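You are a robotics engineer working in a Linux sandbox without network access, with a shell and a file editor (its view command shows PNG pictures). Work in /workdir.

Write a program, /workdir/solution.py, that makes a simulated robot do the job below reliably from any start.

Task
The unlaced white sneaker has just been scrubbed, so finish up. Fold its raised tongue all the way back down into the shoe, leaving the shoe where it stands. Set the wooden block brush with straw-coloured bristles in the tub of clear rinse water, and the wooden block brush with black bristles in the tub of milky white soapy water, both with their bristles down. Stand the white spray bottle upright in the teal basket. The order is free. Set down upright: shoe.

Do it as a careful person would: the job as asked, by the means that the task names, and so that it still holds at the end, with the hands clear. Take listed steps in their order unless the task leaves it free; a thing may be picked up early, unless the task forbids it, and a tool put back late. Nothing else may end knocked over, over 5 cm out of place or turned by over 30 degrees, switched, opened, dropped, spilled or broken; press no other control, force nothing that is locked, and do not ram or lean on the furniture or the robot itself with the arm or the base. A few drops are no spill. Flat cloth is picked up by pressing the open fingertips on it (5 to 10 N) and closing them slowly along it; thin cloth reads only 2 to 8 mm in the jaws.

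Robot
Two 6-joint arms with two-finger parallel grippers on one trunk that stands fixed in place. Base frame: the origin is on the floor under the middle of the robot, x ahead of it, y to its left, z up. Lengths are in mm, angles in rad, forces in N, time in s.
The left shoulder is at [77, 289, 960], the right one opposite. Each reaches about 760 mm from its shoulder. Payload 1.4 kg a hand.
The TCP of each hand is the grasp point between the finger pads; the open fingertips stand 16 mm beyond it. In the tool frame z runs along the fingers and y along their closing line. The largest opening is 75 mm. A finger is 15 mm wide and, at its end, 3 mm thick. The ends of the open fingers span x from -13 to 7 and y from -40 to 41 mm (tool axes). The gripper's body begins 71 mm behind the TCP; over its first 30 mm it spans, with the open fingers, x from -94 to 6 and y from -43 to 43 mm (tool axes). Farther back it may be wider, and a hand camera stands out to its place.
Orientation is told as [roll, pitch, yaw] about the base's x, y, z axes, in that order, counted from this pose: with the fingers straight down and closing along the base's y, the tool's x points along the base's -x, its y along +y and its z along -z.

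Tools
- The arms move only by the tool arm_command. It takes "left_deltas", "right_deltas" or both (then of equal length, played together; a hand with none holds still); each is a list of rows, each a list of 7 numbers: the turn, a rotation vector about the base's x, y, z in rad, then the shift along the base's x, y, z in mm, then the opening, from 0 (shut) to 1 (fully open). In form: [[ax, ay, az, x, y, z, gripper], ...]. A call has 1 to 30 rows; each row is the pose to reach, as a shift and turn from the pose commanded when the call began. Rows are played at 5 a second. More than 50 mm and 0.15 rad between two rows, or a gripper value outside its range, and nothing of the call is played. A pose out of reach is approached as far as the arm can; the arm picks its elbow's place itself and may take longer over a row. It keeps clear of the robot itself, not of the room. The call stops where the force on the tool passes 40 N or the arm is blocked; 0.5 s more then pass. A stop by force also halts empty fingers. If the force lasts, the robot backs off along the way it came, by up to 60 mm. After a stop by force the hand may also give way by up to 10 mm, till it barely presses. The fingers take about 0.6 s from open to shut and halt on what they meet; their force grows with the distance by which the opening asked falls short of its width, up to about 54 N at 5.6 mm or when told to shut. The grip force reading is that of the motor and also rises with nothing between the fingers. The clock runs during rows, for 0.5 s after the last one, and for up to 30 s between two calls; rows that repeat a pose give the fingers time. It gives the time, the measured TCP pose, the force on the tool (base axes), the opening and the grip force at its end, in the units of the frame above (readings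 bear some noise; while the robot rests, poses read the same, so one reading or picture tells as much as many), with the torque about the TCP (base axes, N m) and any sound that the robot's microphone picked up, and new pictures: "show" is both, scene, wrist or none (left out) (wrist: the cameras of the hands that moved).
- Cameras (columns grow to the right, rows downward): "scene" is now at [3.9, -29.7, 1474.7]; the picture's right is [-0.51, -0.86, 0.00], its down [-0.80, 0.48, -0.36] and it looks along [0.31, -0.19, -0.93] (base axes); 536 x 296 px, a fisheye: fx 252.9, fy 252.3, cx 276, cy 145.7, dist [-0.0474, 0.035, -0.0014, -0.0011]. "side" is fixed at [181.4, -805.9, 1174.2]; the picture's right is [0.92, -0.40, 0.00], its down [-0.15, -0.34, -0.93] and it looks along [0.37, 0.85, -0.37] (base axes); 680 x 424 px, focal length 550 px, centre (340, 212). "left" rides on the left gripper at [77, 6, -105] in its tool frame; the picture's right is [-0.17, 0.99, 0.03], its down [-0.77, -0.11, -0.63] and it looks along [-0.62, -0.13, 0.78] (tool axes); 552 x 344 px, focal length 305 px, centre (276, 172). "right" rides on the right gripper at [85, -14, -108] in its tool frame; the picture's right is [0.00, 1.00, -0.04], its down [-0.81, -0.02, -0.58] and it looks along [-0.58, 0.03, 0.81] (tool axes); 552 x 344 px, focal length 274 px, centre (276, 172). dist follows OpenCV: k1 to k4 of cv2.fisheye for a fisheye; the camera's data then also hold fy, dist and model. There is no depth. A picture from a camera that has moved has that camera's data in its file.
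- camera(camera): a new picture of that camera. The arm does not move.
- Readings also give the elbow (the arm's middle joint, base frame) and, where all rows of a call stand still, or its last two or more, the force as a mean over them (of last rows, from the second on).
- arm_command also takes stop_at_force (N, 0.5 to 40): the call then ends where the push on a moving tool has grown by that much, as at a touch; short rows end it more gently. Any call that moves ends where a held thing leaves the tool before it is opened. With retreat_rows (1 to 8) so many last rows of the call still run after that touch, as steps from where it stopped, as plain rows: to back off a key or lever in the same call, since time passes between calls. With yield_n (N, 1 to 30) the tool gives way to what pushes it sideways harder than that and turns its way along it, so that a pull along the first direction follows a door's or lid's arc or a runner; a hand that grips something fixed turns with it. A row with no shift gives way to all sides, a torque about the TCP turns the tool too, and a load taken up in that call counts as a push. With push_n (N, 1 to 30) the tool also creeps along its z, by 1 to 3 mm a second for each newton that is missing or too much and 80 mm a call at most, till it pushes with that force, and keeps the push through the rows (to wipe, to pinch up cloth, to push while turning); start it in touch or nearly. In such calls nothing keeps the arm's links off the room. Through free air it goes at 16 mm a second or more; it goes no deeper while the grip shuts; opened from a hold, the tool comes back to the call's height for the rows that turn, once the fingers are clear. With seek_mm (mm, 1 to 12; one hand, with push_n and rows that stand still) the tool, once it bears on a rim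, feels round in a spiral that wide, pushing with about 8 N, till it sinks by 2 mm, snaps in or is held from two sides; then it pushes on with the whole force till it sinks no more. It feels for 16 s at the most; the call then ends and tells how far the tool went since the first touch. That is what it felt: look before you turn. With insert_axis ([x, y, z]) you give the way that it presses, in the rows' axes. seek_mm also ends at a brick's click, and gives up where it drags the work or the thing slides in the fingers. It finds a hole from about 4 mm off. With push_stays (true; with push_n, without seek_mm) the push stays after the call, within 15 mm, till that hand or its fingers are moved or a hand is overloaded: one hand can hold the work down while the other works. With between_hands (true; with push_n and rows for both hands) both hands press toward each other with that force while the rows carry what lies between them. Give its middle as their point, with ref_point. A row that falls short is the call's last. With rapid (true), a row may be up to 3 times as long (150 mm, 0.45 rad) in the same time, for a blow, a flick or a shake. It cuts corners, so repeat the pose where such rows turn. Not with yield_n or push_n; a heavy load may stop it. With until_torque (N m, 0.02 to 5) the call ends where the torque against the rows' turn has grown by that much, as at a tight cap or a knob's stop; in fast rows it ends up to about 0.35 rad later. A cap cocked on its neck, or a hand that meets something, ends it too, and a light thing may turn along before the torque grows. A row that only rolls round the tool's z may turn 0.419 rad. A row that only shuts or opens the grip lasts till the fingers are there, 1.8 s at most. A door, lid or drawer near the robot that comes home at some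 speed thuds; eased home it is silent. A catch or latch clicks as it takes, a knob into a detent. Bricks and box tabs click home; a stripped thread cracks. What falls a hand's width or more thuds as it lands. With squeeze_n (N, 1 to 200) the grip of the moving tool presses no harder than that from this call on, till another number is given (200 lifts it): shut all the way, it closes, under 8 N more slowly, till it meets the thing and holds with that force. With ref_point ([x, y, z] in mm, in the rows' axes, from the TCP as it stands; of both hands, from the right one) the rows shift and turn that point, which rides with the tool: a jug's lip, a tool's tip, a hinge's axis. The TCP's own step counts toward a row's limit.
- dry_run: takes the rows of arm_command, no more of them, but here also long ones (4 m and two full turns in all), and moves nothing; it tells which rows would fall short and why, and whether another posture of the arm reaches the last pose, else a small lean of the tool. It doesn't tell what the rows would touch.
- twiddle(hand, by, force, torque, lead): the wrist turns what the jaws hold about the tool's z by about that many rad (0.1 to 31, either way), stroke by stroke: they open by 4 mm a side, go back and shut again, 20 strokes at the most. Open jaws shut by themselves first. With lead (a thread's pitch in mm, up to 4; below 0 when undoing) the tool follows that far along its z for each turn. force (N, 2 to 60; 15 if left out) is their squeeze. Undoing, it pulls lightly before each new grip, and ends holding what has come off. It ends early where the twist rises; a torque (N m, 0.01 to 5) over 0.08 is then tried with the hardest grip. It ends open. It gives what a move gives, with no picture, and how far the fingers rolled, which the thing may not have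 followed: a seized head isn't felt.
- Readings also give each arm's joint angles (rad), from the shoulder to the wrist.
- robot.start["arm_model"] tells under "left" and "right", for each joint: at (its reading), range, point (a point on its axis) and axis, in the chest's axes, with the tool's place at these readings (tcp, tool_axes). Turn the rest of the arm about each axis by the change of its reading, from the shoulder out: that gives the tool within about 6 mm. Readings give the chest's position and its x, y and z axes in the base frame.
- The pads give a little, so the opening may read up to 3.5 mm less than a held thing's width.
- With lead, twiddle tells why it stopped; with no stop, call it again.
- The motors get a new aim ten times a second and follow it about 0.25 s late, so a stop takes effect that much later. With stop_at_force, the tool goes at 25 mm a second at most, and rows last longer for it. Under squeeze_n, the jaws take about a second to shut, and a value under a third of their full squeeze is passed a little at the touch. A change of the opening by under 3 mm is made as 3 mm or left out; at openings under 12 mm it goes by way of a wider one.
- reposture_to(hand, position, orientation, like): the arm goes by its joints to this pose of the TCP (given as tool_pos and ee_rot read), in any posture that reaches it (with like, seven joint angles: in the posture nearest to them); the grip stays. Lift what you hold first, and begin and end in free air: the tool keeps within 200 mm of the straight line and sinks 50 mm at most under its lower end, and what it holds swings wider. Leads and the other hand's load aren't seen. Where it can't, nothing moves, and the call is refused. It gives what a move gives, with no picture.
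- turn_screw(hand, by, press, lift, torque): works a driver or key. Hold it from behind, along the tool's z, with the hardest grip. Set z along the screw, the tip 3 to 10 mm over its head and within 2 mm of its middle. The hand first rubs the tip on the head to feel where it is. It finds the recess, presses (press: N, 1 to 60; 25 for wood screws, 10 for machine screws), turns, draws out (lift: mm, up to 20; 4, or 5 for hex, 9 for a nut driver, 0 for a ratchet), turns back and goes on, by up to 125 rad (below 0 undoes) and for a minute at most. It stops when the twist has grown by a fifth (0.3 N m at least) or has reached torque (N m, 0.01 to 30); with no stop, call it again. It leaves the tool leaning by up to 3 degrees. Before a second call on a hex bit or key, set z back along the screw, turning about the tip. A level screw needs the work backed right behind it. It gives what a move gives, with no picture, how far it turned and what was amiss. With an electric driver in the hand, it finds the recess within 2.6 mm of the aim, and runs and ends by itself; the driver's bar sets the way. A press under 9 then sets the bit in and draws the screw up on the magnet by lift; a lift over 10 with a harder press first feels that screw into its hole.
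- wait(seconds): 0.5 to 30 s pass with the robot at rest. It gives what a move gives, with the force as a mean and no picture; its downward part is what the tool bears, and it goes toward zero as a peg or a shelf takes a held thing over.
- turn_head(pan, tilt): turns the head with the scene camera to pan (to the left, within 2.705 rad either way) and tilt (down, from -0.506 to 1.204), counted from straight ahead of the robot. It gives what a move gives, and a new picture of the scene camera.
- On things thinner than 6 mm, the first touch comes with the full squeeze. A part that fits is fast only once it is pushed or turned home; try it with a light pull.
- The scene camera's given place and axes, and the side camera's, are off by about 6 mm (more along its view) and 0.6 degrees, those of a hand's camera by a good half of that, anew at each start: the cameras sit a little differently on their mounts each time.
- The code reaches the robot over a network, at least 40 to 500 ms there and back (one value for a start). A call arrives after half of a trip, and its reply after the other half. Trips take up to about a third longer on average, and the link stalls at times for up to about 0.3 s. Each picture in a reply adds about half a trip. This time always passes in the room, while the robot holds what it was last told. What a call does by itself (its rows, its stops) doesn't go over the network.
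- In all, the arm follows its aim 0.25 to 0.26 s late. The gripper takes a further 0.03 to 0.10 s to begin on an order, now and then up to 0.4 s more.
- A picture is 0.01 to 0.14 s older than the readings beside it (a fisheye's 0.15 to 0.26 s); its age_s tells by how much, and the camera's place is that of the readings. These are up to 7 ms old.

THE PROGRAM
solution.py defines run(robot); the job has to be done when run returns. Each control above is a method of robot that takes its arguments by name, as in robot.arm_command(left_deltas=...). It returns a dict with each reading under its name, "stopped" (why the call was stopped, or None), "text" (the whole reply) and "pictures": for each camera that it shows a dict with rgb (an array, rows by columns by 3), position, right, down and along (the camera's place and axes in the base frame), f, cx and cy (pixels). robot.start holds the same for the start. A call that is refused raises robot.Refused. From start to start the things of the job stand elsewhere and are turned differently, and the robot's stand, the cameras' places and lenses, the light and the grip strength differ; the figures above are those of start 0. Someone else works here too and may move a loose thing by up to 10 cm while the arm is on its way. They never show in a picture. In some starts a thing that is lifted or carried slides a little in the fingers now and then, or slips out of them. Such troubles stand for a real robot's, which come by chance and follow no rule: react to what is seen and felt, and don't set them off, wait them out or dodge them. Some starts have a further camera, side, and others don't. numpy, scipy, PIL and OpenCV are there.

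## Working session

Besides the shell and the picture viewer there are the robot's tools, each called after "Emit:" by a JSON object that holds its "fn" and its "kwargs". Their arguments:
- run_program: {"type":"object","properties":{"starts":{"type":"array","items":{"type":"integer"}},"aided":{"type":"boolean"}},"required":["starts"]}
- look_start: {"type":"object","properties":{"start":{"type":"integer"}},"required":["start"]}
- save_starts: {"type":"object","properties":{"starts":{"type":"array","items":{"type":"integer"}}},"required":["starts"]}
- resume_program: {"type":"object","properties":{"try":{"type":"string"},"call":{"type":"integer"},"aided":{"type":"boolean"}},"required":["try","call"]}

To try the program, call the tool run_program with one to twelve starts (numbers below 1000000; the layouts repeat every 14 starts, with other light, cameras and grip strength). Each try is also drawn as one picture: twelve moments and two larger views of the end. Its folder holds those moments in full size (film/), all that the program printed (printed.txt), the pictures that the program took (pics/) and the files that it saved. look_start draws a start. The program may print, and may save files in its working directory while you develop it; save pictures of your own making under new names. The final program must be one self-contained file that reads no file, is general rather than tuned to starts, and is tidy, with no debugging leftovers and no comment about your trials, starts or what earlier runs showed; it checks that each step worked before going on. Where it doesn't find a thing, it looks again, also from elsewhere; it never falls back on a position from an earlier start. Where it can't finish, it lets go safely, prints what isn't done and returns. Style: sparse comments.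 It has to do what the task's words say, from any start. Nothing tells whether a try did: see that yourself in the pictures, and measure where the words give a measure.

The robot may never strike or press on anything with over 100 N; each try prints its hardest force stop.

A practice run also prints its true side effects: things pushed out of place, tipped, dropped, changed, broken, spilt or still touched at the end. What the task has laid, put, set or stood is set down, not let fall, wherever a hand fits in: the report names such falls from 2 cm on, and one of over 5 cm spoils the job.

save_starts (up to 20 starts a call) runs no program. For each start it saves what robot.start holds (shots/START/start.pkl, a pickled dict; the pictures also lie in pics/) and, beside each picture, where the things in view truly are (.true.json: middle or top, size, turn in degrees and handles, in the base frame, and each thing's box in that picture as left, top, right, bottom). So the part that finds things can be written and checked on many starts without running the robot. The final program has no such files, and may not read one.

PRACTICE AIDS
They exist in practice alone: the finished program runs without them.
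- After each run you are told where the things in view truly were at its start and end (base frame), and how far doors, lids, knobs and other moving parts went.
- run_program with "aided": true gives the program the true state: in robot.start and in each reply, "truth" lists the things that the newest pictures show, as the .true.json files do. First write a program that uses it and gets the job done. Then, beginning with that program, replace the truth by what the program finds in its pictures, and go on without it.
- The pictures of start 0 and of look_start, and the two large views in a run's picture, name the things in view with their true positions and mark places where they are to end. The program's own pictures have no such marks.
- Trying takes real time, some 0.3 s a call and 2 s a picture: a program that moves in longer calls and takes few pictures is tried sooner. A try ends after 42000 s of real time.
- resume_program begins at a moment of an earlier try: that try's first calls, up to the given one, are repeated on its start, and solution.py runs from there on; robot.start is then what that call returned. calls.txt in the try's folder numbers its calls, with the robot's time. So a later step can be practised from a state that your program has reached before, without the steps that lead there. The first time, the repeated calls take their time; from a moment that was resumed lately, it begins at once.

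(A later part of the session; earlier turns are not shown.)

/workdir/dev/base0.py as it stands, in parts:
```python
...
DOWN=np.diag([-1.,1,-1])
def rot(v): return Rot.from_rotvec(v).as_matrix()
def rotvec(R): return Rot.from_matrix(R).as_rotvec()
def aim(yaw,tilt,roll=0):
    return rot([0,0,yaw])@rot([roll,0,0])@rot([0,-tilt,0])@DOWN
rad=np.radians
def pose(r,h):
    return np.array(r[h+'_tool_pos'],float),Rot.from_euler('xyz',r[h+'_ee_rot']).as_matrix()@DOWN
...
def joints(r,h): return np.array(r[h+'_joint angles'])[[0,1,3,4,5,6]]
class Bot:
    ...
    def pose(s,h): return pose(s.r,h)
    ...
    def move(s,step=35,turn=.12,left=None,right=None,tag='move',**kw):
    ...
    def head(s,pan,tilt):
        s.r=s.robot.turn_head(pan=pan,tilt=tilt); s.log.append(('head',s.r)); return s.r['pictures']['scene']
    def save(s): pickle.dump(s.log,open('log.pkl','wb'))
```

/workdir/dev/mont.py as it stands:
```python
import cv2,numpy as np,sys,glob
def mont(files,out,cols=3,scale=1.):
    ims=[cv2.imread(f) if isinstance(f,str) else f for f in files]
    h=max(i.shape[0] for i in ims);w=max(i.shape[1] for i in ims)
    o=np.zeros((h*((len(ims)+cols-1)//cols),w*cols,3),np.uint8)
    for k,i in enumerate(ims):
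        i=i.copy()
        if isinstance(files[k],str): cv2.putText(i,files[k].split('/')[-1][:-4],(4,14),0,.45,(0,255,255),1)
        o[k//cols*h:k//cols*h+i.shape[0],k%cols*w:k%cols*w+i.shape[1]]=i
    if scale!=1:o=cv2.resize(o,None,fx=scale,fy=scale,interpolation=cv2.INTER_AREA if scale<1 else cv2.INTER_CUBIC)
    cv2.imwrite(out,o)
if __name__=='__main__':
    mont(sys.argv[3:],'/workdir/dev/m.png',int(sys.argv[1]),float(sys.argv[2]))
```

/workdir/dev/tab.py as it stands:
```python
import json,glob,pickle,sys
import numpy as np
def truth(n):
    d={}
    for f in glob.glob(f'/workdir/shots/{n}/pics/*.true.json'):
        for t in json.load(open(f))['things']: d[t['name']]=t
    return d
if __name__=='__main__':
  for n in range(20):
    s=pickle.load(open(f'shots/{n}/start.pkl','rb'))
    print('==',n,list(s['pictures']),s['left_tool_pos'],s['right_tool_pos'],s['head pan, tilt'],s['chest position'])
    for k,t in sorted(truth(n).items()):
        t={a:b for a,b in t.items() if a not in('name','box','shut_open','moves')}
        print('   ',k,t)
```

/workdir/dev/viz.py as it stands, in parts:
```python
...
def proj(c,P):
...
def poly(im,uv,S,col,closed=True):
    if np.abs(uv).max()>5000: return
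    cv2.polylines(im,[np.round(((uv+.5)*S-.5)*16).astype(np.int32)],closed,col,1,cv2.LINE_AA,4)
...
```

View /workdir/dev/m.png

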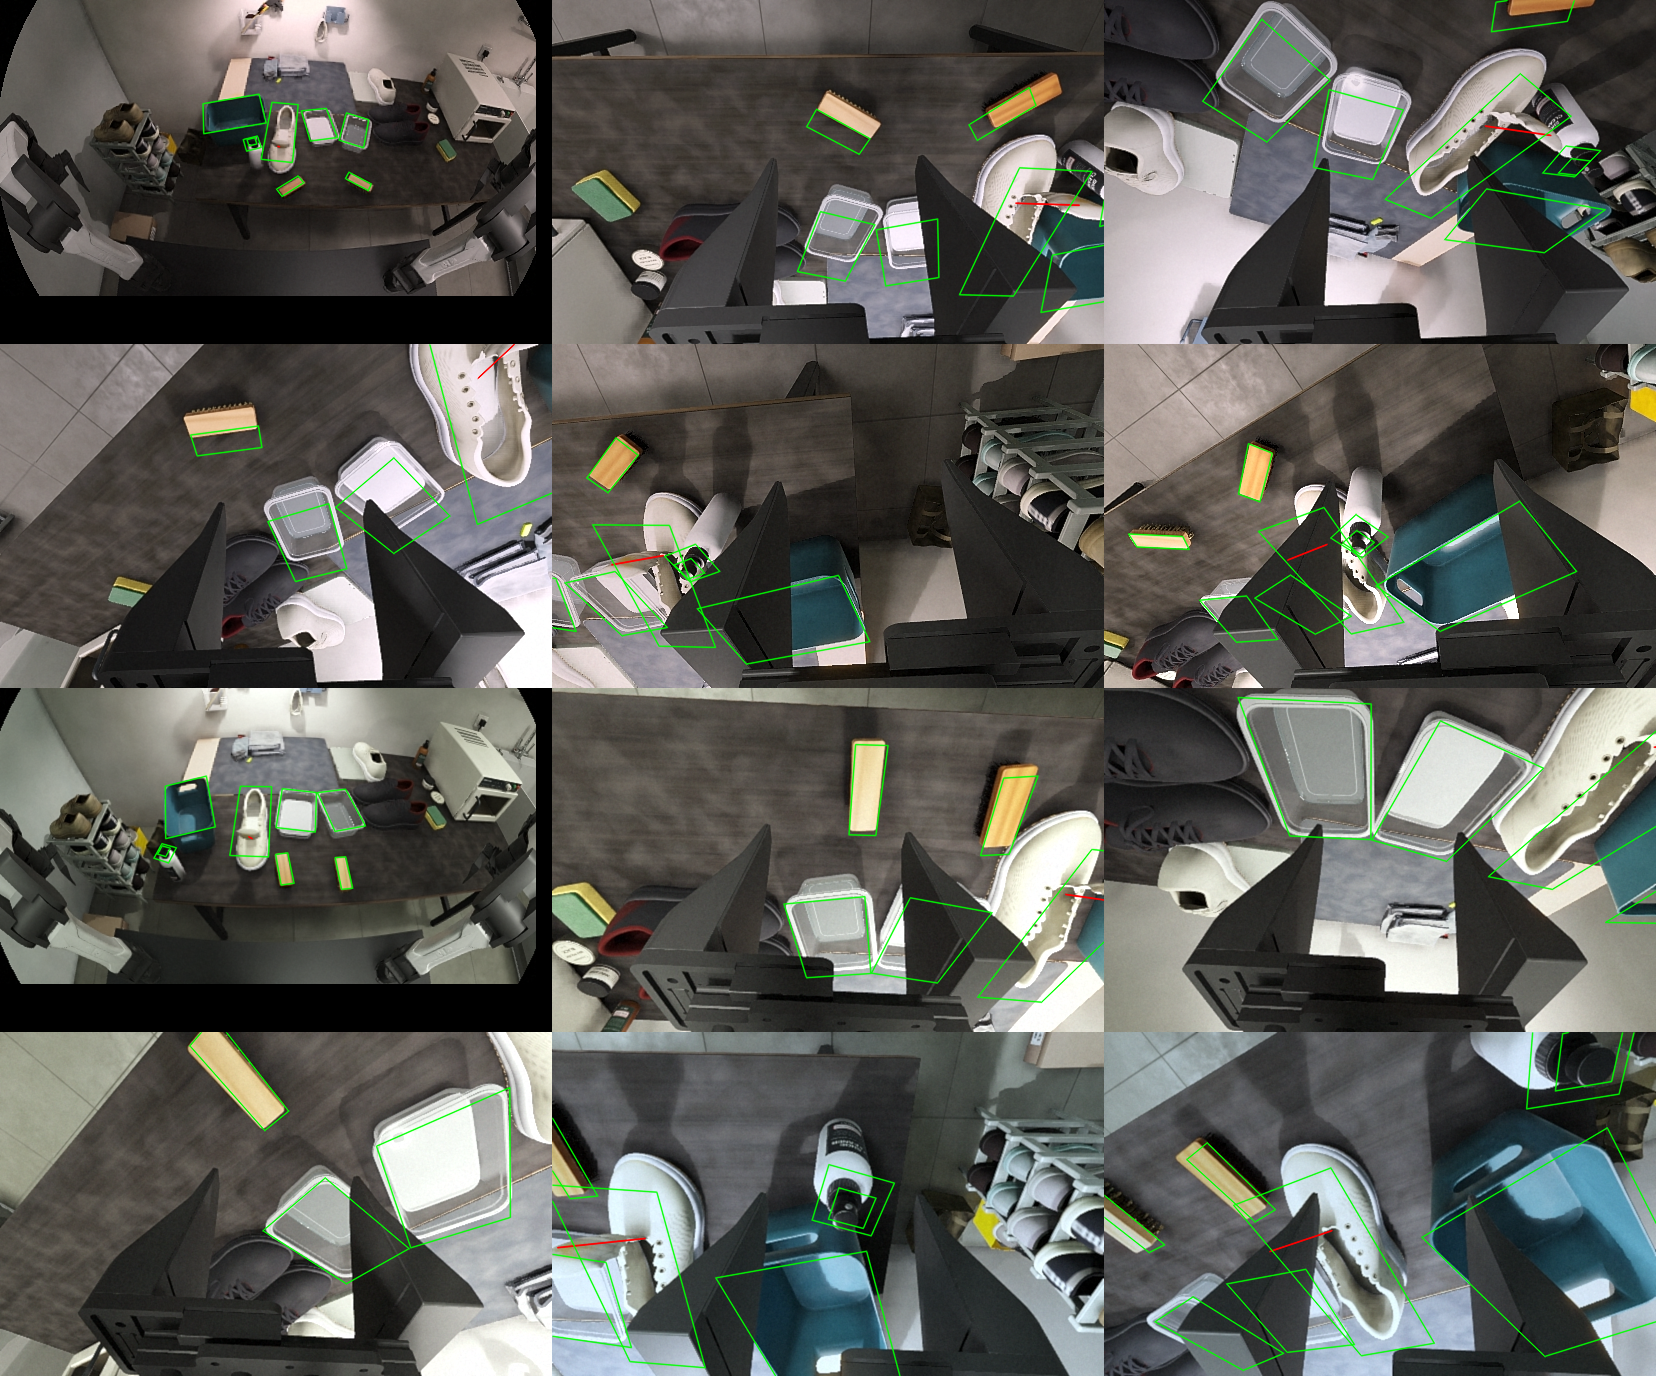

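```bash
cd /workdir; cat >> dev/base0.py <<'E'

class Chain:
    """joints: azimuth, shoulder, elbow, wrist, side, twist"""
    def __init__(s,start,h):
        m=start['arm_model'][h]
        C=np.array(start['chest axes']).T; c=np.array(start['chest position'])
        P=np.array(m['point'])@C.T+c; R=C@np.array(m['tool_axes']).T; tcp=C@m['tcp']+c
        s.base=np.r_[P[0,:2],P[1,2]]
        out=np.cross(C@m['axis'][1],[0,0,1])
        cross=P[6]+R[:,2]*((P[5]-P[6])@R[:,2])
        s.offset=R.T@(cross-tcp)
        pts=np.array([complex((p-s.base)@out,p[2]-s.base[2]) for p in(P[1],P[3],P[4],cross)])
        s.root=pts[0];links=np.diff(pts);s.length=abs(links)
        bends=np.diff(np.r_[0,np.angle(links)])
        at=np.array(m['at']);rg=np.array(m['range'])
        s.low=np.r_[-2.5,bends+at[[1,3,4]]-rg[[1,3,4],1],-1.5,rg[6,0]]
        s.high=np.r_[2.5,bends+at[[1,3,4]]-rg[[1,3,4],0],1.5,rg[6,1]]
        s.high[2]=0
    def fk(s,q):
        e=np.cumsum(q[1:4]);w=s.root+s.length@np.exp(1j*e)
        R=rot([0,0,q[0]])@Rot.from_euler('YXZ',[-e[2]-np.pi/2,q[4],q[5]]).as_matrix()@DOWN
        return s.base+[w.real*np.cos(q[0]),w.real*np.sin(q[0]),w.imag]-R@s.offset,R
    def ik(s,p,R):
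        c=p+R@s.offset-s.base;az=np.arctan2(c[1],c[0])
        pitch,side,twist=Rot.from_matrix(rot([0,0,-az])@R@DOWN).as_euler('YXZ')
        e3=-pitch-np.pi/2
        w=complex(np.hypot(c[0],c[1]),c[2])-s.root-s.length[2]*np.exp(1j*e3)
        a,b=s.length[:2];k=(abs(w)**2-a*a-b*b)/(2*a*b)
        bend=-np.arccos(np.clip(k,-1,1));e1=np.angle(w)-np.angle(a+b*np.exp(1j*bend))
        q=np.array([az,e1,bend,e3-e1-bend,side,twist])
        return q,min((q-s.low).min(),(s.high-q).min(),1-k)
def jway(b,k,h,p,R):
    q0,_=k.ik(*b.pose(h));q1,m=k.ik(np.array(p,float),R)
    if m<0: print('UNREACHABLE',p,m); return None
    for n in range(1,100):
        W=[k.fk(q0+(q1-q0)*i/n) for i in range(n+1)]
        if all(np.linalg.norm(a[0]-c[0])<34 and np.linalg.norm(rotvec(a[1]@c[1].T))<.115 for a,c in zip(W,W[1:])): return W[1:]
E
cat > dev/e2.py <<'E'
def run(robot):
    b=Bot(robot)
    K={h:Chain(robot.start,h) for h in('left','right')}
    (pl,Rl),(pr,Rr)=b.pose('left'),b.pose('right')
    b.move(left=[([*pl[:2],max(pl[2],975)],Rl)],right=[([*pr[:2],max(pr[2],975)],Rr)],step=20)
    park={h:(np.array([200,520*sg,1020.]),aim(rad(55*sg),0)) for h,sg in(('right',-1),('left',1))}
    b.move(**{h:jway(b,K[h],h,*park[h]) for h in K})
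    b.head(0,.95)
    z=min(t['foot_top_z'][0] for t in b.r['truth'] if 'foot_top_z' in t)
    rng=np.random.default_rng(1)
    for h,sg in(('right',-1),('left',1)):
        k=K[h];n=0
        while n<20:
            p=np.array([rng.uniform(250,560),rng.uniform(-380,0) if sg<0 else rng.uniform(-100,300),z+rng.uniform(250,320)])
            if sg<0 and n>11: p=np.array([rng.uniform(300,480),rng.uniform(-380,-180),z+rng.uniform(130,200)])
            az=np.arctan2(p[1]-300*sg,p[0]-60)
            tilt=rng.uniform(-10,35)
            R=aim(az*.7+rad(rng.uniform(-60,60)),rad(tilt),rad(rng.uniform(-10,10)))
            cam=p+R@[85,0,-108]; look=R@[-.58,0,.81]
            hit=cam+look*(z-cam[2])/look[2]
            if k.ik(p,R)[1]<.05 or hit[0]>800 or not -500<hit[1]<250 or cam[0]<200: continue
            n+=1
            W=jway(b,k,h,p,R)
            b.move(**{h:W+W[-1:]*2},show='wrist',tag='shot')
        b.move(**{h:jway(b,k,h,[400,300*sg,1000],aim(0,.2))})
        b.move(**{h:jway(b,k,h,*park[h])})
    b.save()
E
cat dev/base0.py dev/e2.py > solution.py
cd dev; python3 -c "
from base0 import *
np.set_printoptions(precision=3)
s=pickle.load(open('../shots/0/start.pkl','rb'))
L=pickle.load(open('../runs/003_start0/log.pkl','rb'))
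for h in('left','right'):
  k=Chain(s,h);print(k.__dict__)
  for t,r in L[::8]:
    q,m=k.ik(*pose(r,h));print(q,joints(r,h),m,k.fk(q)[0]-pose(r,h)[0])
"
```

```text
{'base': array([ 60. , 299.9, 960.1]), 'offset': array([ -43.934,   -0.009, -166.311]), 'root': np.complex128(20.033640000000013+0j), 'length': array([263.995, 252.293,  73.985]), 'low': array([-2.5  , -0.488, -2.814, -1.777, -1.5  , -2.059]), 'high': array([2.5  , 3.107, 0.   , 1.295, 1.5  , 2.059])}
[-0.556  1.278 -1.22  -1.627 -0.007  0.552] [0.555 0.293 1.457 1.388 1.564 0.552] 0.15037467210030564 [-0.  0.  0.]
[ 0.992  1.447 -1.291 -1.726  0.005 -0.03 ] [-0.993  0.122  1.532  1.485  1.576 -0.031] 0.050836925437525826 [ 0.  0. -0.]
[ 0.992  1.447 -1.291 -1.726  0.005 -0.03 ] [-0.993  0.122  1.532  1.485  1.576 -0.031] 0.050836925437525826 [ 0.  0. -0.]
[ 0.346  1.436 -1.349 -1.77   0.01   0.009] [-0.346  0.136  1.588  1.531  1.581  0.009] 0.007453073298659296 [-0.  0.  0.]
[-0.304  1.081 -0.902 -1.773 -0.003 -0.075] [ 0.304  0.49   1.143  1.531  1.567 -0.075] 0.004461785059614476 [-0.  0. -0.]
[-0.141  1.064 -0.898 -1.771 -0.007  0.729] [0.141 0.508 1.138 1.532 1.564 0.728] 0.005796270507083312 [-0.  0. -0.]
{'base': array([  60. , -300.1,  960.1]), 'offset': array([ -44.014,    0.019, -166.224]), 'root': np.complex128(19.999379999999995+0j), 'length': array([263.977, 252.197,  74.059]), 'low': array([-2.5  , -0.489, -2.814, -1.775, -1.5  , -2.059]), 'high': array([2.5  , 3.107, 0.   , 1.297, 1.5  , 2.059])}
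[ 0.494  1.384 -1.357 -1.608  0.006 -0.491] [0.494 0.187 1.597 1.368 1.564 0.489] 0.16660873512909635 [-0. -0. -0.]
[ 0.235  1.164 -1.023 -1.771  0.005 -0.093] [0.234 0.405 1.264 1.531 1.566 0.094] 0.004163017424796411 [-0.  0.  0.]
[ 0.183  0.524 -0.    -1.572 -0.005 -0.015] [0.183 1.018 0.298 1.302 1.576 0.016] -7.022476456519655e-05 [-0.008 -0.001 -0.005]
[-1.004  1.446 -1.29  -1.729 -0.     0.041] [-1.005  0.126  1.529  1.491  1.571 -0.042] 0.04634019672348266 [ 0.  0. -0.]
[-1.004  1.446 -1.29  -1.729 -0.     0.041] [-1.005  0.126  1.529  1.491  1.571 -0.042] 0.04634019672348266 [ 0.  0. -0.]
[-1.004  1.446 -1.29  -1.729 -0.     0.041] [-1.005  0.126  1.529  1.491  1.571 -0.042] 0.04631254802136753 [0. 0. 0.]
```

Emit:
{"fn": "run_program", "kwargs": {"starts": [0,1,5,9], "aided": true}}

```text
start 0: the program ran to its end; ended at 126 s after 47 calls; force stops 0; side effects: none; picture: runs/004_start0/film.png
truly, at the start (base frame, mm): sneaker tongue middle [507.0, -7.0, 830.0], turned to 96.9 degrees (shut 0.0, open 115.0); pale shoe brush middle [418.0, -286.0, 721.0], turned -123.0 degrees; rinse box top [632.0, -304.0, 708.0], turned -111.0 degrees; black bristle brush middle [407.0, -46.0, 720.0], turned -56.0 degrees; suds box top [662.0, -164.0, 708.0], turned -81.0 degrees; shoe cleaner bottle middle [507.0, 78.0, 772.0], turned 17.0 degrees; shoe cleaner spray button middle [507.0, 78.0, 860.0], slid to -0.0 (shut 0.0, open 5.0); shoe cleaner spray top middle [507.0, 78.0, 837.0], turned 17.0 degrees; unlaced white sneaker middle [591.0, -17.0, 756.0], turned 173.0 degrees; teal basket middle [661.0, 161.0, 763.0], turned -78.0 degrees; soapy water box middle [662.0, -164.0, 731.0], turned -81.0 degrees
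truly, at the end (base frame, mm): sneaker tongue middle [507.0, -7.0, 830.0], turned to 96.9 degrees (shut 0.0, open 115.0); pale shoe brush middle [418.0, -286.0, 721.0], turned -123.0 degrees; rinse box top [632.0, -304.0, 708.0], turned -111.0 degrees; black bristle brush middle [407.0, -46.0, 720.0], turned -56.0 degrees; suds box top [662.0, -164.0, 708.0], turned -81.0 degrees; shoe cleaner bottle middle [507.0, 78.0, 772.0], turned 17.0 degrees
truly, parts that move: sneaker tongue turns from 0 (shut) to 115 (open) degrees: 96.9 at the start, 96.9 to 96.9 on the way, 96.9 at the end; shoe cleaner spray button slides from 0 (shut) to 5 (open) mm: -0 at the start, -0 to -0 on the way, -0 at the end
0.6 -0.4] F [-5.1, -2.2, -1.1] w 74.9 t 59.3
move right [ 402.6 -294.7  994.7] err [ 2.6  5.3 -5.3] [ 0.1  0.5 -0.1] F [7.6, 1.8, 3.9] w 74.9 t 61.3
move right [ 199.3 -521.6 1021.2] err [-0.7 -1.6  1.2] [-0.  -0.2 -0.1] F [0.3, 2.4, -1.9] w 74.9 t 64.2
shot left [ 337.8  279.6 1022.3] err [-1.   0.7 -0. ] [-0.1  0.6  0.3] F [2.9, 0.1, 1.5] w 74.9 t 68.0
shot left [313.7  28.8 995.6] err [-3.5 -0.   2.7] [-0.7 -0.2 -0.9] F [-3.0, 4.2, -1.6] w 74.9 t 70.8
shot left [304.9 141.5 954.2] err [ 2.1 -4.  -3.5] [0.5 0.6 0.2] F [3.8, -4.3, 0.6] w 74.9 t 72.7
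shot left [384.  141.6 992.4] err [-1.2  2.4  2.5] [ 0.9 -0.4 -0.1] F [-6.0, 2.9, -2.6] w 74.9 t 75.8
shot left [ 273.7  -61.9 1016.6] err [2.3 2.1 3.2] [-0.1 -0.   0.6] F [-3.1, 5.2, -3.2] w 74.9 t 79.6
shot left [418.   95.2 962.1] err [-0.2 -3.4 -7.4] [-0.2  0.7 -0.9] F [4.7, -2.9, 1.7] w 74.9 t 84.0
shot left [373.1 101.  969.7] err [2.1 2.1 2.1] [-0.5  0.3  1. ] F [3.9, -1.9, 1.2] w 74.9 t 87.3
shot left [313.9  40.2 985.2] err [-3.8 -0.3  3.3] [-1.1  0.1 -0.2] F [-2.1, 4.3, -2.0] w 74.9 t 89.9
shot left [ 411.   216.2 1017.2] err [ 1.9 -0.2 -7.7] [ 0.9  1.3 -0.5] F [6.4, -1.8, 0.9] w 74.9 t 92.7
shot left [363.2   1.3 971.8] err [-0.8  0.6  9. ] [ 0.2 -0.8 -0.1] F [-4.2, 3.5, -2.2] w 74.9 t 95.2
shot left [ 303.1  223.9 1004.6] err [ 2.8 -4.9 -4.7] [-0.5 -0.2  0.4] F [1.2, -1.5, 1.0] w 74.9 t 97.8
shot left [346.  199.9 983.5] err [-2.8  4.5  2.6] [ 0.7 -0.2 -0.7] F [-4.2, 0.0, -1.1] w 74.9 t 99.5
shot left [ 317.5   69.8 1003.5] err [ 2.2 -0.1 -1.8] [-0.1  0.9  0.9] F [2.3, -1.9, 2.1] w 74.9 t 102.3
shot left [ 392.3  135.2 1018.9] err [-4.4 -0.5  1.7] [-0.5 -0.2 -0.8] F [-4.6, 2.2, -1.7] w 74.9 t 104.1
shot left [ 264.3  -45.5 1013. ] err [2.2 1.  1.6] [ 0.2 -0.1 -0.1] F [-2.0, 4.6, -2.9] w 74.9 t 106.5
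shot left [312.   45.5 954.2] err [ 2.3 -1.5 -1.9] [ 0.4 -0.4  0.5] F [5.3, -5.6, 1.5] w 74.9 t 108.3
shot left [313.7  30.7 960.8] err [-3.7 -1.1 -3. ] [-0.3  0.9 -0.9] F [1.6, -2.5, 0.1] w 74.9 t 111.8
shot left [ 376.3  201.8 1001.4] err [4.3 0.2 1.5] [ 0.  -1.1  0.7] F [4.1, -1.4, 1.7] w 74.9 t 114.0
shot left [389.8  95.9 979.2] err [-3.8  3.6  1.5] [ 0.4 -0.1  0.5] F [-2.8, 1.3, -0.1] w 74.9 t 117.8
shot left [425.1 -15.7 979.3] err [-0.  -1.5  2. ] [-0.5 -0.  -1.1] F [-3.9, 4.3, -1.4] w 74.9 t 120.0
move left [404. 300. 995.] err [ 4. -0. -5.] [ 0.5  0.2 -0. ] F [6.4, -0.4, 1.8] w 74.9 t 122.8
move left [ 198.1  521.  1020.5] err [-1.9  1.   0.5] [-0.2  0.2  0.4] F [2.1, 2.5, 0.8] w 74.9 t 125.6

start 1: the program ran to its end; ended at 141 s after 47 calls; force stops 0; side effects: none; picture: runs/004_start1/film.png
truly, at the start (base frame, mm): sneaker tongue middle [510.0, 26.0, 797.0], turned to 112.6 degrees (shut 0.0, open 115.0); pale shoe brush middle [463.0, -235.0, 702.0], turned 155.0 degrees; rinse box top [666.0, -242.0, 690.0], turned -90.0 degrees; black bristle brush middle [448.0, -78.0, 702.0], turned -168.0 degrees; suds box top [651.0, -104.0, 690.0], turned -88.0 degrees; shoe cleaner bottle middle [429.0, 95.0, 751.0], turned 10.0 degrees; shoe cleaner spray button middle [429.0, 95.0, 836.0], slid to -0.0 (shut 0.0, open 5.0); shoe cleaner spray top middle [429.0, 95.0, 814.0], turned 10.0 degrees; unlaced white sneaker middle [602.0, 52.0, 736.0], turned -165.0 degrees
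truly, at the end (base frame, mm): sneaker tongue middle [510.0, 26.0, 797.0], turned to 112.6 degrees (shut 0.0, open 115.0); pale shoe brush middle [463.0, -235.0, 702.0], turned 155.0 degrees; rinse box top [666.0, -242.0, 690.0], turned -90.0 degrees; black bristle brush middle [448.0, -78.0, 702.0], turned -168.0 degrees; suds box top [651.0, -104.0, 690.0], turned -88.0 degrees; shoe cleaner bottle middle [429.0, 95.0, 751.0], turned 10.0 degrees; basket top [651.0, 247.0, 690.0], turned 180.0 degrees
truly, parts that move: sneaker tongue turns from 0 (shut) to 115 (open) degrees: 112.6 at the start, 112.6 to 112.6 on the way, 112.6 at the end; shoe cleaner spray button slides from 0 (shut) to 5 (open) mm: -0 at the start, -0 to -0 on the way, -0 at the end
.2] [-0.2 -0.3 -0.7] F [-3.1, -1.2, -0.1] w 75.0 t 65.4
move right [ 400.2 -297.8  999. ] err [ 0.2  2.2 -1. ] [ 0.  -0.5  1.1] F [-6.3, 1.0, -4.5] w 75.0 t 67.8
move right [ 203.2 -521.2 1020.2] err [ 3.2 -1.2  0.2] [ 0.3  0.2 -0.5] F [0.4, -2.1, 1.3] w 75.0 t 70.7
shot left [266.1  55.1 976.1] err [-1.2  0.9  0.9] [ 0.1  0.3 -0.1] F [1.1, -0.8, 0.9] w 75.0 t 75.6
shot left [294.8 293.7 939.3] err [2.1 0.2 3.1] [-0.8 -0.7 -0.3] F [2.5, 0.2, 1.0] w 75.0 t 78.6
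shot left [329.3  15.6 992.5] err [-3.5  2.3 -1.2] [ 0.7  0.2 -0. ] F [-3.0, 2.3, -1.4] w 75.0 t 81.8
shot left [411.4  88.9 975.2] err [-0.5 -2.7  1.3] [-0.1 -0.6 -0.2] F [-3.0, 0.2, -1.6] w 75.0 t 86.0
shot left [445.1 100.2 934. ] err [ 1.9  0.8 -4.6] [0.8 0.3 0.8] F [3.9, -0.5, -0.3] w 75.0 t 90.0
shot left [439.9   0.5 949.7] err [-0.4  0.4  6.7] [-0.5 -1.  -0.5] F [-2.1, 2.2, -1.4] w 75.0 t 93.4
shot left [ 338.7  278.8 1000.3] err [-0.1 -0.1 -3. ] [0.8 0.4 0.4] F [2.8, -1.5, 2.1] w 75.0 t 96.8
shot left [315.6  27.8 973.6] err [-1.6 -1.  -0.3] [-0.9  0.1 -0.3] F [-3.6, 5.1, -2.5] w 75.0 t 99.8
shot left [304.6 142.8 937.7] err [ 1.8 -2.7 -1. ] [0.4 0.  0.4] F [2.2, -2.7, 1.0] w 75.0 t 101.8
shot left [483.2  28.4 965.9] err [-1.5  3.4  4.6] [ 0.5 -0.3 -0.6] F [-5.0, 2.0, -1.5] w 75.0 t 105.8
shot left [386.7 138.3 966.3] err [ 1.5 -0.9 -4.6] [0.6 0.6 0.6] F [5.2, -2.4, 1.0] w 75.0 t 108.0
shot left [272.2 -61.8 997.3] err [0.8 2.2 2.9] [-0.3  0.2  0.1] F [-3.1, 5.6, -2.2] w 75.0 t 112.0
shot left [417.3  94.8 946.1] err [-0.9 -3.8 -4.4] [-0.2  0.5 -0.9] F [8.2, -5.1, 2.1] w 75.0 t 116.6
shot left [372.1 101.5 948.9] err [1.1 2.6 0.3] [-0.2  0.2  0.8] F [2.9, -3.2, 0.7] w 75.0 t 120.0
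shot left [315.9  40.2 965.5] err [-1.8 -0.3  2.6] [-1.   0.1  0.1] F [-3.2, 4.3, -1.6] w 75.0 t 122.9
shot left [338.7 144.2 989.7] err [ 0.2  0.5 -4.8] [ 0.8  1.1 -0.7] F [-0.2, 0.0, -1.5] w 75.0 t 126.5
shot left [ 408.   217.3 1004.6] err [-1.1  0.9 -1.3] [-0.6  0.9  0.3] F [0.4, -0.7, -1.3] w 75.0 t 128.8
shot left [362.4  -0.  951.1] err [-1.6 -0.7  7.3] [ 0.7 -0.9 -0.6] F [-3.8, 3.8, -1.4] w 75.0 t 131.5
shot left [304.6 224.4 986.7] err [ 4.3 -4.4 -3.6] [-0.6 -0.4  0.8] F [3.0, -0.7, 1.5] w 75.0 t 134.3
shot left [344.4 198.7 963.8] err [-4.4  3.3  1.9] [ 0.6  0.3 -1.1] F [-4.1, 0.8, -1.4] w 75.0 t 136.1
move left [400.8 298.9 996.9] err [ 0.8 -1.1 -3.1] [-0.6  0.3  0. ] F [-3.5, -0.6, -2.4] w 75.0 t 137.9
move left [ 206.5  522.9 1021.9] err [6.5 2.9 1.9] [ 0.9 -0.1  0.5] F [3.0, 4.9, 1.9] w 75.0 t 140.8

start 5: the program ran to its end; ended at 145 s after 47 calls; force stops 0; side effects: none; picture: runs/004_start5/film.png
truly, at the start (base frame, mm): sneaker tongue middle [449.0, 24.0, 801.0], turned to 92.3 degrees (shut 0.0, open 115.0); pale shoe brush middle [452.0, -252.0, 695.0], turned 13.0 degrees; rinse box top [580.0, -112.0, 683.0], turned -56.0 degrees; black bristle brush middle [429.0, -135.0, 694.0], turned -7.0 degrees; suds box top [597.0, -261.0, 683.0], turned 89.0 degrees; shoe cleaner bottle middle [337.0, 37.0, 743.0], turned 101.0 degrees; basket top [541.0, 204.0, 683.0], turned 85.0 degrees; shoe cleaner spray button middle [337.0, 37.0, 827.0], slid to -0.0 (shut 0.0, open 5.0); shoe cleaner spray top middle [337.0, 37.0, 806.0], turned 101.0 degrees; soapy water box middle [597.0, -261.0, 705.0], turned 89.0 degrees; teal basket middle [541.0, 204.0, 736.0], turned 85.0 degrees; rinse water box middle [580.0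, -112.0, 706.0], turned -56.0 degrees; unlaced white sneaker middle [525.0, 25.0, 728.0], turned -179.0 degrees; black trainer middle [621.0, -455.0, 728.0], turned 102.0 degrees
truly, at the end (base frame, mm): sneaker tongue middle [449.0, 24.0, 801.0], turned to 92.3 degrees (shut 0.0, open 115.0); pale shoe brush middle [452.0, -252.0, 695.0], turned 13.0 degrees; rinse box top [580.0, -112.0, 683.0], turned -56.0 degrees; black bristle brush middle [429.0, -135.0, 694.0], turned -7.0 degrees; suds box top [597.0, -261.0, 683.0], turned 89.0 degrees; shoe cleaner bottle middle [337.0, 37.0, 743.0], turned 101.0 degrees; basket top [541.0, 204.0, 683.0], turned 85.0 degrees
truly, parts that move: sneaker tongue turns from 0 (shut) to 115 (open) degrees: 92.3 at the start, 92.3 to 92.3 on the way, 92.3 at the end; shoe cleaner spray button slides from 0 (shut) to 5 (open) mm: -0 at the start, -0 to -0 on the way, -0 at the end
  0.3] [-0.4 -0.6 -0.3] F [-3.6, -0.6, -0.5] w 75.0 t 67.7
move right [ 399.5 -299.5  999.4] err [-0.5  0.5 -0.6] [ 0.  -0.3  1.1] F [-6.1, -0.6, -3.3] w 75.0 t 70.0
move right [ 204.9 -519.4 1018.9] err [ 4.9  0.6 -1.1] [ 0.5  0.2 -0.5] F [2.8, -2.4, 0.4] w 75.0 t 72.9
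shot left [266.7  50.3 970.9] err [-0.6 -3.9  2.7] [-0.   0.1  0.1] F [2.1, -1.7, 0.3] w 75.0 t 77.9
shot left [296.1 292.6 929.5] err [ 3.4 -0.9  0.3] [-0.9 -0.2  0. ] F [4.4, -2.9, 1.8] w 75.0 t 80.9
shot left [327.4  19.2 985.6] err [-5.4  5.9 -1.1] [ 0.9 -0.3 -0.3] F [-1.9, 3.1, -0.8] w 75.0 t 84.2
shot left [411.6  86.8 971.3] err [-0.3 -4.8  4.4] [-0.4 -0.6 -0.3] F [-0.6, -0.6, 0.0] w 75.0 t 88.5
shot left [445.3 100.6 925.6] err [ 2.1  1.2 -6. ] [0.7 0.3 0.9] F [2.9, -1.9, -0.3] w 75.0 t 92.5
shot left [440.1   1.  941.7] err [-0.2  0.9  5.7] [-0.3 -1.  -0.4] F [-2.7, 3.1, -1.2] w 75.0 t 96.0
shot left [341.1 277.8 992.3] err [ 2.3 -1.1 -4. ] [0.7 0.3 0.8] F [2.8, -0.5, 1.5] w 75.0 t 99.4
shot left [313.1  29.9 969.4] err [-4.1  1.1  2.5] [-1.3  0.2 -0.7] F [-3.4, 3.8, -1.4] w 75.0 t 102.5
shot left [304.6 143.1 929.7] err [ 1.8 -2.4 -2. ] [0.8 0.2 0.3] F [3.1, -3.4, -0.1] w 75.0 t 104.6
shot left [485.2  25.1 960.6] err [0.5 0.1 6.3] [ 0.7 -0.5 -0.3] F [-2.5, 1.5, -0.2] w 75.0 t 108.6
shot left [385.3 140.5 958.2] err [ 0.1  1.3 -5.7] [0.9 0.9 0.6] F [6.0, -3.4, 2.4] w 75.0 t 110.9
shot left [271.8 -62.8 991.3] err [0.4 1.2 3.9] [-0.8  0.4  0.3] F [-0.9, 3.6, -0.7] w 75.0 t 114.9
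shot left [418.   95.7 938. ] err [-0.2 -2.9 -5.5] [-0.6  0.9 -1.2] F [3.8, -2.7, 1.6] w 75.0 t 119.6
shot left [372.5 101.6 941.9] err [1.5 2.7 0.3] [-0.2  0.1  1.2] F [3.8, -2.0, 0.4] w 75.0 t 123.0
shot left [314.2  39.5 960.2] err [-3.5 -1.   4.3] [-1.2  0.5 -0.3] F [-3.5, 3.3, -1.8] w 75.0 t 125.9
shot left [341.  144.6 979.6] err [ 2.5  0.9 -7.9] [ 0.7  1.4 -0.8] F [0.6, -1.5, -1.8] w 75.0 t 129.8
shot left [407.3 215.5 999.9] err [-1.8 -0.9  1. ] [-0.4  0.1  0.5] F [1.2, -1.1, -0.3] w 75.0 t 132.1
shot left [362.2   2.9 941.8] err [-1.8  2.2  5. ] [-0.  -0.6 -0.6] F [-2.5, 2.7, -1.3] w 75.0 t 134.9
shot left [302.7 224.4 982. ] err [ 2.4 -4.4 -1.3] [-0.3 -0.4  0.4] F [1.4, -0.8, 0.0] w 75.0 t 137.8
shot left [344.8 201.2 956.8] err [-4.   5.8  1.9] [ 0.6  0.4 -0.4] F [-3.3, 1.5, -1.1] w 75.0 t 139.7
move left [403.1 295.6 996.4] err [ 3.1 -4.4 -3.6] [-0.5  0.1 -0.2] F [-5.3, 0.3, -3.2] w 75.0 t 141.7
move left [ 203.9  524.8 1022.7] err [3.9 4.8 2.7] [ 1.  -0.2  0.5] F [2.6, 4.7, 1.5] w 75.0 t 144.7

start 9: the program ran to its end; ended at 136 s after 47 calls; force stops 0; side effects: none; picture: runs/004_start9/film.png
truly, at the start (base frame, mm): sneaker tongue middle [454.0, 55.0, 902.0], turned to 94.9 degrees (shut 0.0, open 115.0); pale shoe brush middle [383.0, -231.0, 784.0], turned 3.0 degrees; rinse box top [623.0, -254.0, 769.0], turned -78.0 degrees; black bristle brush middle [402.0, -46.0, 783.0], turned 8.0 degrees; suds box top [622.0, -98.0, 769.0], turned 82.0 degrees; shoe cleaner bottle middle [387.0, 297.0, 838.0], turned -105.0 degrees; basket top [586.0, 272.0, 769.0], turned 16.0 degrees; shoe cleaner spray top middle [387.0, 297.0, 909.0], turned -105.0 degrees; shoe cleaner spray button middle [387.0, 297.0, 933.0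], slid to -0.0 (shut 0.0, open 6.0); teal basket middle [586.0, 272.0, 830.0], turned 16.0 degrees; rinse water box middle [623.0, -254.0, 799.0], turned -78.0 degrees; black trainer middle [627.0, -486.0, 820.0], turned 88.0 degrees; unlaced white sneaker middle [544.0, 53.0, 820.0], turned 178.0 degrees; soapy water box middle [622.0, -98.0, 797.0], turned 82.0 degrees; black trainer middle [745.0, -470.0, 820.0], turned 91.0 degrees
truly, at the end (base frame, mm): sneaker tongue middle [454.0, 55.0, 902.0], turned to 94.9 degrees (shut 0.0, open 115.0); pale shoe brush middle [383.0, -231.0, 784.0], turned 3.0 degrees; rinse box top [623.0, -254.0, 769.0], turned -78.0 degrees; black bristle brush middle [402.0, -46.0, 783.0], turned 8.0 degrees; suds box top [622.0, -98.0, 769.0], turned 82.0 degrees; shoe cleaner bottle middle [387.0, 297.0, 838.0], turned -105.0 degrees; basket top [586.0, 272.0, 769.0], turned 16.0 degrees; shoe cleaner spray button middle [387.0, 297.0, 933.0], slid to -0.0 (shut 0.0, open 6.0); shoe cleaner spray top middle [387.0, 297.0, 909.0], turned -105.0 degrees
truly, parts that move: sneaker tongue turns from 0 (shut) to 115 (open) degrees: 94.9 at the start, 94.9 to 94.9 on the way, 94.9 at the end; shoe cleaner spray button slides from 0 (shut) to 6 (open) mm: -0 at the start, -0 to -0 on the way, -0 at the end
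ght [ 398.1 -294.8  998.7] err [-1.9  5.2 -1.3] [-0.   0.5  1.1] F [-4.7, 0.3, -2.2] w 75.0 t 67.2
move right [ 207.9 -526.  1019.1] err [ 7.9 -6.  -0.9] [-0.4 -0.1 -0.7] F [1.6, -2.3, 0.3] w 75.0 t 70.0
shot left [ 314.2   69.6 1059.7] err [-1.1 -0.3 -5.6] [0.8 1.4 0.5] F [1.0, 0.6, -2.1] w 75.0 t 75.4
shot left [ 314.3   30.9 1032.8] err [-3.1 -0.9  9. ] [ 0.3 -1.3 -0.5] F [-3.1, 3.2, -2.1] w 75.0 t 78.8
shot left [ 375.8  201.4 1056.5] err [ 3.8 -0.2 -3.4] [0.7 0.4 0.3] F [5.8, -1.1, 3.1] w 75.0 t 81.2
shot left [ 390.8   94.4 1041.8] err [-2.8  2.1  4.1] [-0.1  0.2  0.3] F [-3.9, 2.3, -3.4] w 75.0 t 85.2
shot left [ 423.   201.7 1034.1] err [ 0.4 -5.8 -1. ] [-0.5 -0.7 -1.1] F [0.5, -0.2, 2.1] w 75.0 t 88.8
shot left [ 396.2  174.  1027.2] err [ 1.6  1.2 -4.2] [-0.   0.9  1.1] F [3.5, -0.8, 2.2] w 75.0 t 90.6
shot left [ 323.1  256.8 1022.5] err [-2.2  0.6  2.1] [ 0.5  0.  -0.1] F [2.6, -1.5, 2.1] w 75.0 t 92.6
shot left [ 352.6   89.6 1085.4] err [-0.8  2.2  0.8] [-0.8  0.1  0.3] F [-3.0, 2.4, -2.0] w 75.0 t 95.4
shot left [ 276.4  103.5 1015.9] err [ 3.6 -3.9 -1. ] [-0.2  0.1 -0.6] F [3.2, -1.4, 1.6] w 75.0 t 97.7
shot left [ 313.8   87.5 1017.2] err [-5.6  0.3  2. ] [-0.4  0.8 -0.5] F [-3.3, 2.7, -2.4] w 75.0 t 102.1
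shot left [ 302.8  195.1 1012. ] err [ 2.3  1.3 -3.3] [ 0.4 -0.1  0.9] F [2.0, -1.4, 2.0] w 75.0 t 105.9
shot left [ 326.4  163.2 1054.1] err [-0.1  2.7 -0.3] [-0.2 -0.3  0.5] F [-2.8, 2.3, -2.9] w 75.0 t 107.9
shot left [ 356.4  282.5 1023.2] err [ 1.2 -5.7  0.8] [-0.6  0.8 -1.4] F [2.2, -0.6, 2.6] w 75.0 t 110.5
shot left [ 402.8   87.  1033.6] err [-2.3  5.6  1.2] [ 0.3 -0.1  0.6] F [-2.6, 2.9, -3.3] w 75.0 t 113.7
shot left [ 346.9   46.  1060.6] err [ 4.6 -1.1 -5.1] [0.6 0.2 0.7] F [0.0, -0.2, -1.2] w 75.0 t 117.9
shot left [ 350.4  110.2 1050.2] err [-2.1 -4.   2.9] [-0.1 -0.7 -1. ] F [3.9, -1.9, 2.4] w 75.0 t 119.7
shot left [ 401.8  112.7 1015. ] err [-2.4  1.3 -0.7] [-0.4  0.6 -0.3] F [4.9, -2.2, 1.9] w 75.0 t 121.7
shot left [ 302.6   64.2 1048.5] err [2.7 4.6 1.8] [-0.6 -0.6  1.2] F [-2.8, 3.3, -2.6] w 75.0 t 124.5
shot left [ 290.8  -14.6 1040.4] err [-1.7 -1.3  2.6] [-0.4  0.6 -1. ] F [-1.4, 3.4, -3.1] w 75.0 t 126.9
shot left [ 307.8  240.4 1022.1] err [ 2.  -3.8 -1.5] [1.  0.  0.8] F [2.6, -0.5, 2.1] w 75.0 t 130.2
move left [ 396.9  301.8 1001.1] err [-3.1  1.8  1.1] [-0.3 -0.7 -0.7] F [-6.9, -1.1, -3.8] w 75.0 t 132.5
move left [ 202.1  521.5 1018.8] err [ 2.1  1.5 -1.2] [-0.2  0.4  0.6] F [2.0, 3.4, 1.3] w 75.0 t 135.5
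```

```bash
cd /workdir/dev; cat > t1.py <<'E'
from base0 import *
from viz import *
from mont import mont
ims=[]
def hulls(w):
    H=[]
    for s in(1,-1):
        H.append(np.array([[x,s*(w/2+y),z] for x,y,z in [(7,0,16),(7,3,16),(-13,0,16),(-13,3,16),(7,0,-71),(7,22,-71),(-94,0,-71),(-94,22,-71)]]))
    H.append(np.array([[x,y,z] for x in(7,-94) for y in(-60,60) for z in (-71,-90)]))
    return H
for n in [0,1,9]:
    L=pickle.load(open(f'../runs/004_start{n}/log.pkl','rb'))
    for h in('left','right'):
        S=[r for t,r in L if t=='shot' and h in r['pictures']]
        m=np.mean([r['pictures'][h]['rgb'] for r in S],0)
        im=cv2.resize(np.clip(m[...,::-1]*2,0,255).astype(np.uint8),None,fx=1.5,fy=1.5)
        r=S[0];p,R=pose(r,h)
        for H in hulls(75):
            uv=proj(r['pictures'][h],p+H@R.T);poly(im,cv2.convexHull(uv.astype(np.float32))[:,0],1.5,(0,255,0))
        ims.append(im)
mont(ims,'m.png',2)
E
python3 t1.py
```

```text
(no output)
```

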